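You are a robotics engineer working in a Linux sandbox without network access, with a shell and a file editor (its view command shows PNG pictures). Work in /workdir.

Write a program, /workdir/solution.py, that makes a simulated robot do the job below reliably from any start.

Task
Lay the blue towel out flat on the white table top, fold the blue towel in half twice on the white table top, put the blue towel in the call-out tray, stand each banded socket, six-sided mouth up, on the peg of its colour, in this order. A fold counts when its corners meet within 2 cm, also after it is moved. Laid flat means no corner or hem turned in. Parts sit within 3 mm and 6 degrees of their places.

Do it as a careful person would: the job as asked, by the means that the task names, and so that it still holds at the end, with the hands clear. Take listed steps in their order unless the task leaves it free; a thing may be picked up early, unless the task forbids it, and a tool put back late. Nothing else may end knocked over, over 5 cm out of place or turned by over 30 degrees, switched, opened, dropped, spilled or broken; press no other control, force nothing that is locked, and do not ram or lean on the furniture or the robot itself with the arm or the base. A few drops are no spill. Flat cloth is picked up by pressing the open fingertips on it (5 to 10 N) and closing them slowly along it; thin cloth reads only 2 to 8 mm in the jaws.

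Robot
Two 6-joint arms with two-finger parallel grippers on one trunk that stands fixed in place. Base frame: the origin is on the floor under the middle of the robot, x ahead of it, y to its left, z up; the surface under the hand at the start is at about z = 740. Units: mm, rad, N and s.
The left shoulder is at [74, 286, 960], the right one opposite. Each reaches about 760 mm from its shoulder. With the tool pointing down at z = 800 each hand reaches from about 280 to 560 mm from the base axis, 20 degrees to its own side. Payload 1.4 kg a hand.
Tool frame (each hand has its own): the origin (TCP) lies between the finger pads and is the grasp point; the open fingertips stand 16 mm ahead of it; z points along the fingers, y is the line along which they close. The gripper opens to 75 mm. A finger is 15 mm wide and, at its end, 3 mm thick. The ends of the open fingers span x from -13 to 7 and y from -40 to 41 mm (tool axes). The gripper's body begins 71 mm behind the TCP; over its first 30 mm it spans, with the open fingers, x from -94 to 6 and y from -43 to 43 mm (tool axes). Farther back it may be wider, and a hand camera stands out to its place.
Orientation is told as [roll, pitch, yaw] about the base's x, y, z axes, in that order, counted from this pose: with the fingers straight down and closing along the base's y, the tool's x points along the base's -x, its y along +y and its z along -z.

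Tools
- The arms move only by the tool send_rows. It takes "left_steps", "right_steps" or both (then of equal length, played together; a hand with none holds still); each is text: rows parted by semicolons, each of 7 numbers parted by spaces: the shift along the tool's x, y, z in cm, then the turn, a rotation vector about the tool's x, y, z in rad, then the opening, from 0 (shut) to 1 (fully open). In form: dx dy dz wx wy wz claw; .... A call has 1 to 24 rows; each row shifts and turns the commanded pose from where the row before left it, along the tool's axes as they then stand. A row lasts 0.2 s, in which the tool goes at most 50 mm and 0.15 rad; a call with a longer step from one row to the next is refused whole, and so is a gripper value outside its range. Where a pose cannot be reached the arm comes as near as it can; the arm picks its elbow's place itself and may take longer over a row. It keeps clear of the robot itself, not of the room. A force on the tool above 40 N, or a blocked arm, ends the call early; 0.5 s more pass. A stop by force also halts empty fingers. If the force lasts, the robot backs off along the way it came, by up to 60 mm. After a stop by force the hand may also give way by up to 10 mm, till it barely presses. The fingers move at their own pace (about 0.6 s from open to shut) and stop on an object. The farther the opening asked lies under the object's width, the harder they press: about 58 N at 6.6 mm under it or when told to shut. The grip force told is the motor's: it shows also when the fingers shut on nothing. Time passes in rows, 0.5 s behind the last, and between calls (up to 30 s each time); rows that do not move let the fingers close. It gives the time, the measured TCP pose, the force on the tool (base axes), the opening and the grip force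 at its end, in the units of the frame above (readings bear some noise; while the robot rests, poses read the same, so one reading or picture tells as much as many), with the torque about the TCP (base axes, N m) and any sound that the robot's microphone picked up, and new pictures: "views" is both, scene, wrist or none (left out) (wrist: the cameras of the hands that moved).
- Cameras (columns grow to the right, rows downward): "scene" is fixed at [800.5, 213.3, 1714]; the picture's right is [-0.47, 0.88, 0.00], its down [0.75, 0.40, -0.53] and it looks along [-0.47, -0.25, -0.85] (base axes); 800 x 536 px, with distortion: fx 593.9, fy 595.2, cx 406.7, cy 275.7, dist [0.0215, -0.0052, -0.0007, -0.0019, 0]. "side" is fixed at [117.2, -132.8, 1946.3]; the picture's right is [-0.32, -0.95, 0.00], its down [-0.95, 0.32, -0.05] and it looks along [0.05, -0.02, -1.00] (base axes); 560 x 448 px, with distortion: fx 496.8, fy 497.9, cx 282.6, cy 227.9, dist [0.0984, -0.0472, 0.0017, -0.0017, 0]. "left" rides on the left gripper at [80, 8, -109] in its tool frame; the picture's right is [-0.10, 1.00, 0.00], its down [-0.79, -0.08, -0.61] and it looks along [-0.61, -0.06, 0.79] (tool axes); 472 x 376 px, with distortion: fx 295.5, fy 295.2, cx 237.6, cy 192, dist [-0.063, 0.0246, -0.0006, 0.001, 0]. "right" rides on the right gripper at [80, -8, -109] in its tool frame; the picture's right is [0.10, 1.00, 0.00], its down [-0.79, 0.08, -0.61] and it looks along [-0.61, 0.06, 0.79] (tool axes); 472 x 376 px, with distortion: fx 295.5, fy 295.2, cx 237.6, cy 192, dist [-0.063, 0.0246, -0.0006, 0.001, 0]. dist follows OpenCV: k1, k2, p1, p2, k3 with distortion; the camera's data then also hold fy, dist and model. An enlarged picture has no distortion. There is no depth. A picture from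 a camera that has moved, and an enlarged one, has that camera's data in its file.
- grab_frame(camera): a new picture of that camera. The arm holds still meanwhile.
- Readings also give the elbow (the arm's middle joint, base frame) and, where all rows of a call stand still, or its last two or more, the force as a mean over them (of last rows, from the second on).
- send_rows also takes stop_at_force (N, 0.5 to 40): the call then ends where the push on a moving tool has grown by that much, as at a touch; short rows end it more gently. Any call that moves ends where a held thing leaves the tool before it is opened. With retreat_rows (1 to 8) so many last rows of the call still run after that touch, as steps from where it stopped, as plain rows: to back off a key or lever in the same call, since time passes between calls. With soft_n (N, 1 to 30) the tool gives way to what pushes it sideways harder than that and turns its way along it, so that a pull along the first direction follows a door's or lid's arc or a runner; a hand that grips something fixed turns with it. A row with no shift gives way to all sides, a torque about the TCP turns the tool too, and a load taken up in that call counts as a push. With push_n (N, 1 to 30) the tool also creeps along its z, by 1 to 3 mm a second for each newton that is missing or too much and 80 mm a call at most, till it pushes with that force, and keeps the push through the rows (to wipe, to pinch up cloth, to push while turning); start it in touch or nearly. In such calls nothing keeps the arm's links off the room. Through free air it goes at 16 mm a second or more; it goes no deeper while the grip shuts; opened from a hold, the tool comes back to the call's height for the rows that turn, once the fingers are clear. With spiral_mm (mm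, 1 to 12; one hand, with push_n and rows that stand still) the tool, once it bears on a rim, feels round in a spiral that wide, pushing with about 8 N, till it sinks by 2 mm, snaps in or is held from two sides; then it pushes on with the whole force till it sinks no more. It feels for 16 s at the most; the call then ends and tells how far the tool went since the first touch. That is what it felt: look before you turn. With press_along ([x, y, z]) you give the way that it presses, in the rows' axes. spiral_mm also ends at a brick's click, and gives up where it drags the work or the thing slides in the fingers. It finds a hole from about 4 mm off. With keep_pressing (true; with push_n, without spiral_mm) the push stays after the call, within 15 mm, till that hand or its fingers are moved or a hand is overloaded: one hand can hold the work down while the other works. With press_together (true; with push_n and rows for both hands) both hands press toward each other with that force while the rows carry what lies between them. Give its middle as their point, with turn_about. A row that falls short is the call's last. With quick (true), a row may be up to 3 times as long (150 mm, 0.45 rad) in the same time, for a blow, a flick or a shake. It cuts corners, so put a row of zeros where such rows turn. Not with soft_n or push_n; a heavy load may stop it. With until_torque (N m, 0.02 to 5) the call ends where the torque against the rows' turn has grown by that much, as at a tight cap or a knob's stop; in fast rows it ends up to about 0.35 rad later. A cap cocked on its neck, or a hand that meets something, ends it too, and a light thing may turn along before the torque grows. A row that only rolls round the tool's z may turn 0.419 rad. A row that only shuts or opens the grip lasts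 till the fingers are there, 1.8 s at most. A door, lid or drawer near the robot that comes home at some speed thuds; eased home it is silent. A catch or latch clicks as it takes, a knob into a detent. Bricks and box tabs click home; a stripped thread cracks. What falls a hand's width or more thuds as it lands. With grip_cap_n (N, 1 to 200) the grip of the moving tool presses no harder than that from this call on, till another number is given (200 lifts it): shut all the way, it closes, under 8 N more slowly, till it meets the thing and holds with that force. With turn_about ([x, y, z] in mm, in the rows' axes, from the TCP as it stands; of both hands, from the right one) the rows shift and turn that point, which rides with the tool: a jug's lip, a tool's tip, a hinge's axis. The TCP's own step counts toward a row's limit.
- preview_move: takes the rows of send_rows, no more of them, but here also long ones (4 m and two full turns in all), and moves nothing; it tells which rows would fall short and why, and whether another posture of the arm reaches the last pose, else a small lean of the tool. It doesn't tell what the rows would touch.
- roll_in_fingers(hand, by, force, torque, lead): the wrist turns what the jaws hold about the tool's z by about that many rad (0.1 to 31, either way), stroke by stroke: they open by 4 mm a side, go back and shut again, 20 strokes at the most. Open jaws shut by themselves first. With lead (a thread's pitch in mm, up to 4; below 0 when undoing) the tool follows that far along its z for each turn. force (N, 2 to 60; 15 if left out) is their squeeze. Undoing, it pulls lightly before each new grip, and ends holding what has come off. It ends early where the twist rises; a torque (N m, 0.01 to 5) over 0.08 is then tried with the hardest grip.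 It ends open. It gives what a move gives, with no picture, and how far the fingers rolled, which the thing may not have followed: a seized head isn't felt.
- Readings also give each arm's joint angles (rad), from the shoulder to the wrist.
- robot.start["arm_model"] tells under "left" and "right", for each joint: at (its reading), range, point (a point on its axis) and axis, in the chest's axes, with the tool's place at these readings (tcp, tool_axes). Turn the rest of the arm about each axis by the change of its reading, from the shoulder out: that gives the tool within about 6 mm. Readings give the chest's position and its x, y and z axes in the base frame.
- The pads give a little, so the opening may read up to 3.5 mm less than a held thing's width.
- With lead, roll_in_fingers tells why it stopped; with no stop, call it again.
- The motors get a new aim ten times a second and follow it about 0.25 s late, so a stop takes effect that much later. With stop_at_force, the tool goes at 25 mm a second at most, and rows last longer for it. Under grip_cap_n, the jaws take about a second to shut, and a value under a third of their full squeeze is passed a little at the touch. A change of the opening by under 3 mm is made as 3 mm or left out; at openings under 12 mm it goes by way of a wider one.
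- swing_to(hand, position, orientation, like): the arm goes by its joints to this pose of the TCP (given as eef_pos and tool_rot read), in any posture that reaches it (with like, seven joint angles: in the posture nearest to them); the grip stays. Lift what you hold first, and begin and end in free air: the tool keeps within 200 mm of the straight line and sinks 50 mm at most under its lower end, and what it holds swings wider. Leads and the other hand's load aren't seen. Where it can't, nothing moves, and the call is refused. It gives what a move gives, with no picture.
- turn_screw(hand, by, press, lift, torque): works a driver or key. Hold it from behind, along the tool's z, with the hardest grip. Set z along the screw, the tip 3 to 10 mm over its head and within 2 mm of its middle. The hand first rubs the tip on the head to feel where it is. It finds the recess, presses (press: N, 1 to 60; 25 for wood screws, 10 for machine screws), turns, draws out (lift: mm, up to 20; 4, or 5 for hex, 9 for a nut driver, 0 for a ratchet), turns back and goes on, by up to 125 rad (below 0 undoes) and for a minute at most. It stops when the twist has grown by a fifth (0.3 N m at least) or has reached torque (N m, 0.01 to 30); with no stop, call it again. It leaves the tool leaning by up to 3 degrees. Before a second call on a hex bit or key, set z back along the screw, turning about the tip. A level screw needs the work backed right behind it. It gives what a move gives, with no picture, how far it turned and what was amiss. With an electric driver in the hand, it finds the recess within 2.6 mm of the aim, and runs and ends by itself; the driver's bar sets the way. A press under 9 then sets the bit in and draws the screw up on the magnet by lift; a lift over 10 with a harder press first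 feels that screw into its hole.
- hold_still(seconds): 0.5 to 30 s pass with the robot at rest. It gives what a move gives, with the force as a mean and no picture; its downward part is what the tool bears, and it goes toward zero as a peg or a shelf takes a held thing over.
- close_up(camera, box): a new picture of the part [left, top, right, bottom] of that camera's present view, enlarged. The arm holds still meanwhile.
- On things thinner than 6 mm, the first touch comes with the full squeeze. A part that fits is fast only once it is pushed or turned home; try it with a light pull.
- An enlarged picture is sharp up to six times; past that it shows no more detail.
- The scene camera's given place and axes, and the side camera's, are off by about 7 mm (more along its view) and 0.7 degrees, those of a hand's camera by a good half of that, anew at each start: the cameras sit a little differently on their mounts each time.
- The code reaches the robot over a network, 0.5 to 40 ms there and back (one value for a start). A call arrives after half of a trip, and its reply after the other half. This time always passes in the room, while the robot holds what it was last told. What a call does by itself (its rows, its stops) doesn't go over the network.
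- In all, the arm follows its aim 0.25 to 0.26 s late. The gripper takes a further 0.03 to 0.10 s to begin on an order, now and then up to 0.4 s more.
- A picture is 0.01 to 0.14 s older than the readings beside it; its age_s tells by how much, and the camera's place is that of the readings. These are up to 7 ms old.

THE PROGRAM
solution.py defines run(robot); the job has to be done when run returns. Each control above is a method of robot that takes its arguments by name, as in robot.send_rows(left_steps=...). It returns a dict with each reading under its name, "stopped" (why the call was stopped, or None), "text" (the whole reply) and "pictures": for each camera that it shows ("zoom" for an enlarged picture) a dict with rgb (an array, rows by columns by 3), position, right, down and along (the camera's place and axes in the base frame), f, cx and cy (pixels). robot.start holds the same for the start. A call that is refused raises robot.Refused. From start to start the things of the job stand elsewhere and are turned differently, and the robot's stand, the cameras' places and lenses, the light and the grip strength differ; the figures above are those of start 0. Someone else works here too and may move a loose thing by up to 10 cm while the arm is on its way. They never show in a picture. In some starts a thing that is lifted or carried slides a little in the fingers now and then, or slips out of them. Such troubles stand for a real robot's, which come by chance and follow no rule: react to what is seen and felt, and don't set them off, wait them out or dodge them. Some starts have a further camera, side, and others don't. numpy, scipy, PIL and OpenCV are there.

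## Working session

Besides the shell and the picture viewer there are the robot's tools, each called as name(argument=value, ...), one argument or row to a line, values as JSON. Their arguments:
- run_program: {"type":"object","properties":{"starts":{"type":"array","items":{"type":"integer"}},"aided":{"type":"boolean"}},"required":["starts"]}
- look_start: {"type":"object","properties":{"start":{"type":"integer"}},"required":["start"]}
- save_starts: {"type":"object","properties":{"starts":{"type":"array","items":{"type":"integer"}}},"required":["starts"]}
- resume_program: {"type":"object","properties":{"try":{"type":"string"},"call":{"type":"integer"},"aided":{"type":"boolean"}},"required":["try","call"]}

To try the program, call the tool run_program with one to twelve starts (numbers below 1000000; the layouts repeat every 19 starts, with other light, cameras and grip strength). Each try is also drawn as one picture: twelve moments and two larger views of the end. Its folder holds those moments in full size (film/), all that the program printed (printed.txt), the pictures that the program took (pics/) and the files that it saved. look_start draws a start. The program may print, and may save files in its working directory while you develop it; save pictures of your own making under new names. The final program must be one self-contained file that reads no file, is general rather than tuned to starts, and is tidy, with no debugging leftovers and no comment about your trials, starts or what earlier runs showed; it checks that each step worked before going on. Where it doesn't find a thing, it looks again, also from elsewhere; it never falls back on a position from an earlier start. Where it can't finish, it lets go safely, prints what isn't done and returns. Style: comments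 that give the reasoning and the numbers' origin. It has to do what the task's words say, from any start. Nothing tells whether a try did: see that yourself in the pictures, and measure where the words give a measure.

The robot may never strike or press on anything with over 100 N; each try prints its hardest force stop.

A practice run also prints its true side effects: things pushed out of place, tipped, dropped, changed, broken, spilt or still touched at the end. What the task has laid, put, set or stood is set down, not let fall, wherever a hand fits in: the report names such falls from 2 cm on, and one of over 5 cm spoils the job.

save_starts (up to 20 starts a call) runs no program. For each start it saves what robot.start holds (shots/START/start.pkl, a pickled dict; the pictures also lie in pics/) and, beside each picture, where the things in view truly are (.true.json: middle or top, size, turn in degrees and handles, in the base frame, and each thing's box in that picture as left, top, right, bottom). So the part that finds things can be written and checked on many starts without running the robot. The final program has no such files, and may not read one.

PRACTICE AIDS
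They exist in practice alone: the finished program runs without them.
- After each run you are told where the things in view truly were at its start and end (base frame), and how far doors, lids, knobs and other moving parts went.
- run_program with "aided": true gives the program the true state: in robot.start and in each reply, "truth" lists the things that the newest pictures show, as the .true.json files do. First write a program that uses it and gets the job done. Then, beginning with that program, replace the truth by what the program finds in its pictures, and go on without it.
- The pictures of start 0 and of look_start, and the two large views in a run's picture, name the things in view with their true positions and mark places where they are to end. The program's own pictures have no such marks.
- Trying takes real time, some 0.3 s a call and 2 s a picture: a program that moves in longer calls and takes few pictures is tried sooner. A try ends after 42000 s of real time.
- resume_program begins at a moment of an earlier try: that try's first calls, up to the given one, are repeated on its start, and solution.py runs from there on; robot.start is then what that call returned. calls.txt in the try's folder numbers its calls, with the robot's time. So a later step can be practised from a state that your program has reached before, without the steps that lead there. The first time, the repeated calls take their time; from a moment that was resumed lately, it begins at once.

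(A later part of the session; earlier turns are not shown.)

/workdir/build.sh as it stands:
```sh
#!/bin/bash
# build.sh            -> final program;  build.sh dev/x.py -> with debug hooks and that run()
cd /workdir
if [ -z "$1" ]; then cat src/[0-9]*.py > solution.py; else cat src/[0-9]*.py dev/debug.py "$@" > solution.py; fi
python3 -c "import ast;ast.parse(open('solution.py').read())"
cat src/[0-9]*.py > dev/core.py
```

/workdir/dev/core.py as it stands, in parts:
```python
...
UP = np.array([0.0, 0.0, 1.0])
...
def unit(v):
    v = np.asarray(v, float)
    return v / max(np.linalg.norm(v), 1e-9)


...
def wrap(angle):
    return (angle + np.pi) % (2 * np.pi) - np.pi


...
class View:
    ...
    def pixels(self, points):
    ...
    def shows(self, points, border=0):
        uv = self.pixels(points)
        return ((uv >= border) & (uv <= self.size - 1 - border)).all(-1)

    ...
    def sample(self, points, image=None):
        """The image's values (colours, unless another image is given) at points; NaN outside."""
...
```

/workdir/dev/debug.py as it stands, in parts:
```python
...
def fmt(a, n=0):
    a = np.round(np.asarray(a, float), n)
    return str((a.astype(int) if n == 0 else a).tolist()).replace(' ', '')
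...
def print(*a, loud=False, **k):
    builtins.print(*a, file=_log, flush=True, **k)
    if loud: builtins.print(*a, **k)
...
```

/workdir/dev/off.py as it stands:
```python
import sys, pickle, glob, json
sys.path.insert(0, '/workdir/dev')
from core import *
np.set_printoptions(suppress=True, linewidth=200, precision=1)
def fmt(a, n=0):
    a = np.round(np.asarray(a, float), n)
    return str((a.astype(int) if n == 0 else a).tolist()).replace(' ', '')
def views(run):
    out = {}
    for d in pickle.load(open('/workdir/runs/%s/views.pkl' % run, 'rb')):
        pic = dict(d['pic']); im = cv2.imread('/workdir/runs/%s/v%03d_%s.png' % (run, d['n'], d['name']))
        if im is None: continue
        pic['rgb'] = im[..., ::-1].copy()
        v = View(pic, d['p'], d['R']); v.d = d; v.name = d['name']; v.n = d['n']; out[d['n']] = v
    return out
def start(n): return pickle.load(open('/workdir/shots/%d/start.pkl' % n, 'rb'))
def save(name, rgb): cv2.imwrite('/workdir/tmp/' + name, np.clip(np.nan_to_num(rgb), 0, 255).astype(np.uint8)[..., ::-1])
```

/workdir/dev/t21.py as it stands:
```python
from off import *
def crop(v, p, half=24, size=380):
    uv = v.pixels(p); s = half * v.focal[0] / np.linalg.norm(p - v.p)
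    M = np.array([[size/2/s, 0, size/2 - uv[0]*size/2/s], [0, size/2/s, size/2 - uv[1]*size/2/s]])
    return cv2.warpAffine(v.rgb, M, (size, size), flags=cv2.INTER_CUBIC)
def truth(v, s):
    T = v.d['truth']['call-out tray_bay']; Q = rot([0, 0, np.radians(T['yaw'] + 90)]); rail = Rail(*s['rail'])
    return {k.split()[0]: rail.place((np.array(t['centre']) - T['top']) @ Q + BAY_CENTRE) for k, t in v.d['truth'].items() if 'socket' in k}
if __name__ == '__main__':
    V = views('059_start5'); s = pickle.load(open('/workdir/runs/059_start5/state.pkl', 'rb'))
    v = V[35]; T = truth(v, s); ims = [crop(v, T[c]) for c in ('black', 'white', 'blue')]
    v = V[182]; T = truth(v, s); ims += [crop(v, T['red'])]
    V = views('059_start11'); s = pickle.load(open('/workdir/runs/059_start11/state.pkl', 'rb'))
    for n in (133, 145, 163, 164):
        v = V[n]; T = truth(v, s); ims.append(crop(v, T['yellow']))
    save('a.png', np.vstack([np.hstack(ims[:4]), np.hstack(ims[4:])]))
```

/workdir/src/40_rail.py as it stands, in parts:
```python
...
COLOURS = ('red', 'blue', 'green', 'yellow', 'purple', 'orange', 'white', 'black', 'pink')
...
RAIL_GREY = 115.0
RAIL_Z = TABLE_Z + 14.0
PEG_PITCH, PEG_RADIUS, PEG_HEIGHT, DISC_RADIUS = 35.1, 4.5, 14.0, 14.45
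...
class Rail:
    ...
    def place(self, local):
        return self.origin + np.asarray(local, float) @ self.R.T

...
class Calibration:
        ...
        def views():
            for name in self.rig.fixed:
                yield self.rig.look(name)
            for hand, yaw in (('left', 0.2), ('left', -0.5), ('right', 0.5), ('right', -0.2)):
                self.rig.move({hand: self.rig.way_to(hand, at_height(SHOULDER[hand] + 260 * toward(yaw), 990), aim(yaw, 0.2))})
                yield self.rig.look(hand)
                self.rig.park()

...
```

View /workdir/tmp/a.png

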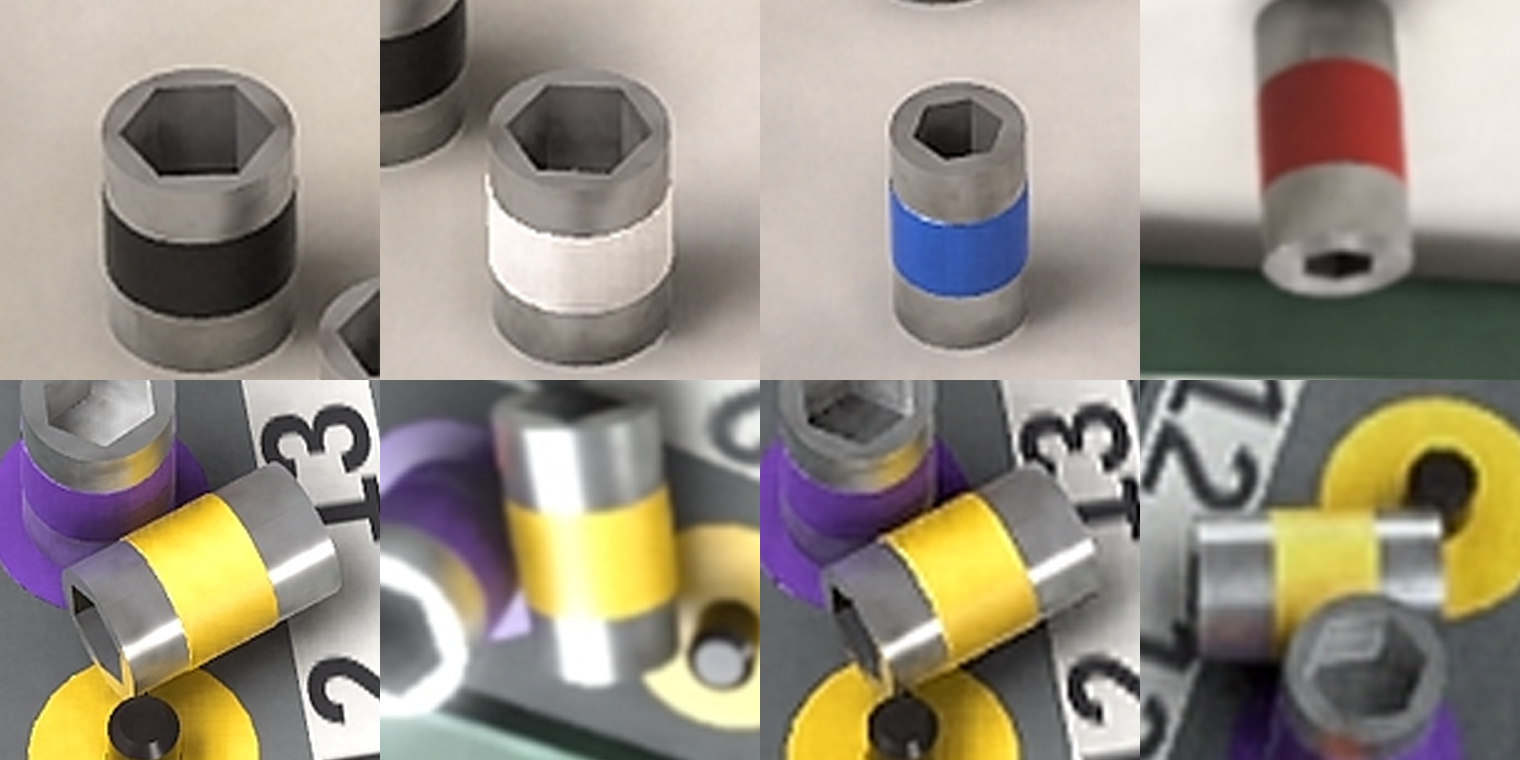

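```bash
cd /workdir && sed -i 's/^RAIL_Z = TABLE_Z + 14.0/RAIL_Z = TABLE_Z + 18.0/' src/40_rail.py && cat > src/70_sight.py <<'E'


# ----------------------------------------------------------------------------------------------
# Finding sockets in pictures
# ----------------------------------------------------------------------------------------------

# Measures (mm) and the bands' hues (degrees) are from close-ups, in the order of COLOURS.
HALF_LENGTH, HALF_BAND = 15.0, 6.0
RADII = np.array([8.5, 8.5, 8.5, 9.0, 9.5, 10.5, 11.5, 12.0, 13.5])
MOUTHS = np.array([8.0, 10, 11, 12, 13, 14, 16, 17, 19])  # across the flats, as the tray's strip tells
HUES = (2, 222, 138, 46, 272, 17, None, None, 328)
DRIVE = 9.5  # across the square hole in the foot


def rows_unit(v):
    return v / np.maximum(np.linalg.norm(v, axis=-1, keepdims=True), 1e-9)


def arc(radius, along, angles):
    """Points and tangents of an arc round a socket, in its axes (front, side, along)."""
    c, s = np.cos(angles), np.sin(angles)
    return np.stack([radius * c, radius * s, 0 * c + along, -s, c, 0 * c], 1)


def socket_outline(k):
    """The edges that a socket shows: its sides, the band's borders, both ends and the hole."""
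    front, ring = np.linspace(-1.1, 1.1, 6), np.linspace(0, 2 * np.pi, 12, endpoint=False)
    sides = [(0, way * RADII[k], along, 0, 0, 1) for way in (-1, 1) for along in np.linspace(-12.5, 12.5, 6)]
    return np.vstack([sides, arc(RADII[k], HALF_LENGTH, ring), arc(0.53 * MOUTHS[k], HALF_LENGTH, ring[::2] + 0.4)]
                     + [arc(RADII[k], along, front) for along in (-HALF_LENGTH, -HALF_BAND, HALF_BAND)])


class Sight:
    """A view made ready for matching outlines near a place.

    Bare steel shows anything from black to white, so only the edges' directions are matched, not their sign.
    """
    BLURS = (1.3, 0.6, 0.3)  # mm, for the search and for two steps of refining

    def __init__(self, view, place):
        self.view = view
        scale = view.focal[0] / np.linalg.norm(place - view.p)
        light = np.sqrt(view.rgb.astype(np.float32))
        self.fields = []
        for blur in self.BLURS:
            sigma = max(blur * scale, 0.7)
            smooth = cv2.GaussianBlur(light, (0, 0), sigma)
            dx, dy = (cv2.Sobel(smooth, -1, *order, scale=sigma / 8) for order in ((1, 0), (0, 1)))
            strongest = cv2.dilate((dx * dx + dy * dy).sum(-1), np.ones((2 * int(2 * sigma) + 1,) * 2, np.uint8))
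            # The doubled angle of each edge, as long as the edge is strong beside its neighbours and the grain.
            self.fields.append(np.dstack([(dy * dy - dx * dx).sum(-1), -2 * (dx * dy).sum(-1)]) / (strongest[..., None] + 0.25 ** 2))
        self.busy = cv2.blur(np.linalg.norm(self.fields[0], axis=-1), (int(25 * scale),) * 2)
        self.rgb = cv2.GaussianBlur(view.rgb.astype(np.float32), (0, 0), max(0.4 * scale, 0.7))
        self.white = np.percentile(self.rgb.mean(-1), 75)  # the table, or whatever is as light

    def follows(self, points, tangents, level):
        """From 0 to 1: how well edges run through the points along the tangents."""
        du, dv = np.moveaxis(rows_unit(self.view.pixels(points + 0.5 * tangents) - self.view.pixels(points)), -1, 0)
        field = np.nan_to_num(self.view.sample(points, self.fields[level]))
        return (field[..., 0] * (du * du - dv * dv) + field[..., 1] * 2 * du * dv).mean(-1)

    def frames(self, centres, axes):
        """Rows (front, side, along) of sockets: the end that the camera sees is the far one along the last."""
        to_camera = rows_unit(self.view.p - centres)
        axes = axes * np.where((axes * to_camera).sum(-1, keepdims=True) < 0, -1, 1)
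        side = rows_unit(np.cross(axes, to_camera))
        return np.stack([np.cross(side, axes), side, axes], -2)

    def band_likeness(self, k, points):
        rgb = np.nan_to_num(self.view.sample(points, self.rgb), nan=110.0)
        hue, saturation, value = np.moveaxis(cv2.cvtColor(rgb, cv2.COLOR_RGB2HSV), -1, 0)
        if HUES[k] is not None:
            return np.exp(-(wrap(np.radians(hue - HUES[k])) / 0.3) ** 2) * np.clip(saturation / 0.2 - 0.8, 0, 1)
        shade = value / self.white
        return np.clip((shade - 0.35) / 0.25, 0, 1) * np.clip(3 - saturation / 0.12, 0, 1) if COLOURS[k] == 'white' \
            else np.clip((0.5 - shade) / 0.2, 0, 1) * np.clip(3 - saturation / 0.2, 0, 1)

    def band(self, k, centres, frames):
        """How well the band's colour fits. Seen end on, it neither counts for nor against."""
        spots = np.vstack([arc(RADII[k], along, np.array([-0.7, 0, 0.7])) for along in (-2.5, 2.5)])[:, :3]
        shown = np.clip((frames[:, 0] * rows_unit(self.view.p - centres)).sum(-1) / 0.25, 0, 1)
        return shown * self.band_likeness(k, centres[:, None] + spots @ frames).mean(-1) + (1 - shown) * 0.5

    def score(self, k, centres, axes, level):
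        outline, frames = socket_outline(k), self.frames(centres, axes)
        edges = self.follows(centres[:, None] + outline[:, :3] @ frames, outline[:, 3:] @ frames, level)
        return np.maximum(edges, 0) * (0.3 + 0.7 * self.band(k, centres, frames))

    def refine(self, k, centre, axis, spread, tilt):
        """Score, centre and axis of the best fit near a guess that is good to `spread` (a matrix, mm) and `tilt` (rad)."""
        across = self.frames(centre, axis)[:2] * tilt

        def pose(x):
            return centre + x[..., :3] @ spread, rows_unit(axis + x[..., 3:] @ across)

        best = climb(lambda x, level: self.score(k, *pose(x), level), 5)
        return (self.score(k, *pose(best[None]), 1)[0], *pose(best))


def climb(score, count):
    """Cross-entropy search for the top of a score, from blurred to sharp. The unknowns are scaled to their spread."""
    draws = np.random.default_rng(0).standard_normal((12, 300, count))
    mean, spread = np.zeros(count), np.eye(count)
    for step, draw in enumerate(draws):
        tried = mean + draw @ spread.T
        elite = tried[np.argsort(0.004 * (tried * tried).sum(1) - score(tried, step // 4))[:30]]
        mean, spread = elite.mean(0), np.linalg.cholesky(1.5 * np.cov(elite.T) + 1e-6 * np.eye(count))
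    return mean
E
./build.sh dev/p27.py; cd dev && cat > t22.py <<'E'
from t21 import *
import time
for run in ('059_start0', '059_start3', '059_start5', '059_start11'):
    V = views(run); s = pickle.load(open('/workdir/runs/%s/state.pkl' % run, 'rb'))
    rail = Rail(*s['rail']); first = [v for v in V.values() if v.name in ('scene', 'side') and 25 < v.n < 42]
    for v in first:
        T = truth(v, s); P = np.array([T[c] for c in COLOURS]) - 4 * UP; ok = v.shows(P, 15)
        if not ok.any(): continue
        S = Sight(v, P[ok].mean(0)); out = []; t0 = time.time()
        for k in np.flatnonzero(ok):
            sc, c, a = S.refine(k, P[k], UP, np.diag([3, 3, 0.5]), 0.02)
            fr = S.frames(c[None], a[None]); rgb = v.sample((c + fr[0, 0] * RADII[k])[None, None], S.rgb); h = cv2.cvtColor(rgb, cv2.COLOR_RGB2HSV)[0, 0]
            other = max((S.refine(j, c, UP, np.diag([1, 1, 0.5]), 0.02)[0], COLOURS[j]) for j in range(9) if j != k)
            out.append('%s %.2f(%s %.2f) %s h%.0f s%.1f v%.1f' % (COLOURS[k][:3], sc, other[1][:3], other[0], fmt((c - P[k])[:2]), h[0], h[1], h[2] / S.white))
        print(run[4:], v.name, 'el %.0f' % np.degrees(np.arccos(unit(v.p - P[ok].mean(0))[2])), ' | '.join(out))
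E
time python3 t22.py
```

```text
start0 scene el 32 red 0.61(whi 0.26) [0,1] h3 s0.7 v0.9 | blu 0.60(whi 0.26) [0,0] h224 s0.7 v0.8 | gre 0.59(whi 0.25) [0,0] h136 s0.6 v0.7 | yel 0.54(whi 0.27) [0,0] h48 s0.8 v1.0 | whi 0.56(bla 0.13) [-1,1] h194 s0.0 v1.1 | bla 0.64(whi 0.17) [-1,0] h152 s0.0 v0.2
start0 scene el 31 blu 0.64(whi 0.30) [0,0] h224 s0.7 v1.0 | pur 0.52(whi 0.33) [0,-1] h265 s0.6 v1.0 | ora 0.61(whi 0.33) [-1,-1] h15 s0.7 v1.0 | whi 0.61(bla 0.15) [-1,0] h202 s0.0 v1.3 | bla 0.59(whi 0.17) [-1,-1] h174 s0.0 v0.3 | pin 0.60(whi 0.24) [0,-1] h328 s0.5 v1.2
start0 side el 9 red 0.38(blu 0.33) [0,0] h337 s0.0 v0.7 | blu 0.32(whi 0.31) [0,1] h228 s0.3 v0.6 | gre 0.37(blu 0.31) [0,1] h135 s0.0 v0.8 | yel 0.45(gre 0.33) [1,1] h42 s0.1 v0.7 | whi 0.49(pur 0.18) [-1,0] h85 s0.0 v0.8 | bla 0.38(whi 0.41) [-1,0] h47 s0.0 v0.3 | pin 0.25(whi 0.39) [0,0] h335 s0.3 v0.7
start0 side el 14 pur 0.36(whi 0.31) [0,-1] h264 s0.4 v0.7 | ora 0.47(whi 0.36) [-1,0] h12 s0.5 v0.7 | whi 0.49(pur 0.18) [-1,0] h54 s0.0 v0.8 | bla 0.32(whi 0.42) [-1,0] h50 s0.0 v0.4 | pin 0.28(whi 0.37) [0,0] h335 s0.3 v0.9
start3 scene el 24 red 0.58(whi 0.20) [-1,1] h4 s0.7 v1.2 | blu 0.59(whi 0.31) [-1,1] h221 s0.6 v1.1 | gre 0.47(whi 0.33) [-1,1] h129 s0.6 v0.9 | yel 0.47(whi 0.28) [-1,0] h44 s0.8 v1.2 | pur 0.58(whi 0.33) [0,1] h275 s0.5 v1.0 | bla 0.37(whi 0.29) [-1,1] h29 s0.1 v0.3
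start3 scene el 19 gre 0.45(whi 0.30) [-1,1] h131 s0.6 v1.1 | yel 0.46(whi 0.31) [-1,0] h44 s0.7 v1.2 | ora 0.40(whi 0.30) [-1,0] h17 s0.7 v1.3 | whi 0.39(pur 0.11) [0,0] h28 s0.0 v1.3 | bla 0.34(whi 0.38) [-1,1] h25 s0.1 v0.4 | pin 0.33(whi 0.25) [0,0] h333 s0.4 v1.3
start3 side el 14 red 0.38(whi 0.22) [0,1] h11 s0.4 v0.6 | blu 0.24(whi 0.23) [0,0] h232 s0.3 v0.6 | gre 0.17(whi 0.29) [-1,0] h112 s0.2 v0.5 | yel 0.43(whi 0.28) [-1,0] h40 s0.6 v0.7 | pur 0.18(whi 0.26) [0,1] h290 s0.2 v0.5 | bla 0.44(whi 0.27) [-1,1] h32 s0.1 v0.3
start3 side el 19 yel 0.45(whi 0.33) [-1,0] h39 s0.6 v0.8 | ora 0.48(red 0.31) [-1,1] h11 s0.6 v0.8 | whi 0.56(bla 0.13) [-1,0] h21 s0.2 v0.8 | bla 0.37(whi 0.29) [-1,1] h29 s0.1 v0.4 | pin 0.29(whi 0.35) [0,1] h344 s0.4 v0.8
start5 scene el 47 blu 0.64(gre 0.18) [0,1] h222 s0.7 v0.9 | yel 0.61(gre 0.16) [0,1] h43 s0.8 v1.1 | pur 0.65(yel 0.15) [1,1] h273 s0.6 v0.9 | whi 0.47(bla 0.11) [0,1] h28 s0.1 v1.2 | bla 0.58(whi 0.14) [1,1] h26 s0.1 v0.2
start5 scene el 44 red 0.63(blu 0.17) [-1,0] h3 s0.8 v1.1 | gre 0.60(blu 0.20) [0,0] h132 s0.6 v1.0 | yel 0.61(gre 0.17) [0,1] h44 s0.8 v1.3 | ora 0.58(red 0.26) [0,0] h17 s0.8 v1.4 | pin 0.48(bla 0.12) [-1,0] h336 s0.6 v1.2
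start5 side el 20 blu 0.56(gre 0.19) [-1,1] h227 s0.5 v0.4 | pur 0.50(whi 0.22) [-1,1] h274 s0.4 v0.4 | whi 0.55(bla 0.12) [-1,1] h34 s0.1 v0.7 | bla 0.56(whi 0.30) [0,1] h40 s0.1 v0.2
start5 side el 25 red 0.67(blu 0.18) [-1,1] h4 s0.6 v0.5 | gre 0.35(blu 0.19) [-1,0] h123 s0.4 v0.5 | yel 0.54(whi 0.17) [-1,1] h40 s0.7 v0.7 | ora 0.54(red 0.30) [-1,0] h13 s0.7 v0.7 | pin 0.38(whi 0.26) [-1,0] h341 s0.5 v0.6
start11 scene el 33 red 0.62(blu 0.17) [-1,0] h3 s0.7 v0.9 | blu 0.62(gre 0.18) [0,0] h223 s0.6 v0.9 | pur 0.55(whi 0.20) [0,1] h268 s0.5 v0.7 | bla 0.55(whi 0.14) [-1,0] h51 s0.0 v0.3
start11 scene el 25 gre 0.47(whi 0.19) [-1,0] h131 s0.5 v0.6 | yel 0.58(whi 0.23) [-1,-1] h45 s0.7 v1.1 | ora 0.46(whi 0.24) [-1,-1] h16 s0.7 v1.1 | whi 0.56(bla 0.13) [-1,-1] h48 s0.0 v1.2 | pin 0.51(whi 0.19) [-1,-1] h334 s0.5 v0.9
start11 side el 21 red 0.53(whi 0.33) [-1,0] h4 s0.6 v0.9 | blu 0.51(whi 0.31) [0,0] h223 s0.6 v1.0 | gre 0.46(whi 0.24) [-1,0] h134 s0.5 v0.6 | pur 0.36(whi 0.37) [0,0] h262 s0.4 v0.8 | bla 0.39(whi 0.33) [-1,0] h177 s0.0 v0.3
start11 side el 27 gre 0.54(whi 0.24) [-1,0] h135 s0.5 v0.8 | yel 0.55(whi 0.28) [-1,0] h44 s0.7 v1.1 | ora 0.52(whi 0.27) [-1,0] h15 s0.7 v1.3 | whi 0.47(bla 0.12) [-1,0] h168 s0.0 v1.4 | pin 0.44(whi 0.28) [-1,0] h332 s0.5 v1.0
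real	0m30.684s
user	0m30.315s
sys	0m0.229s
```

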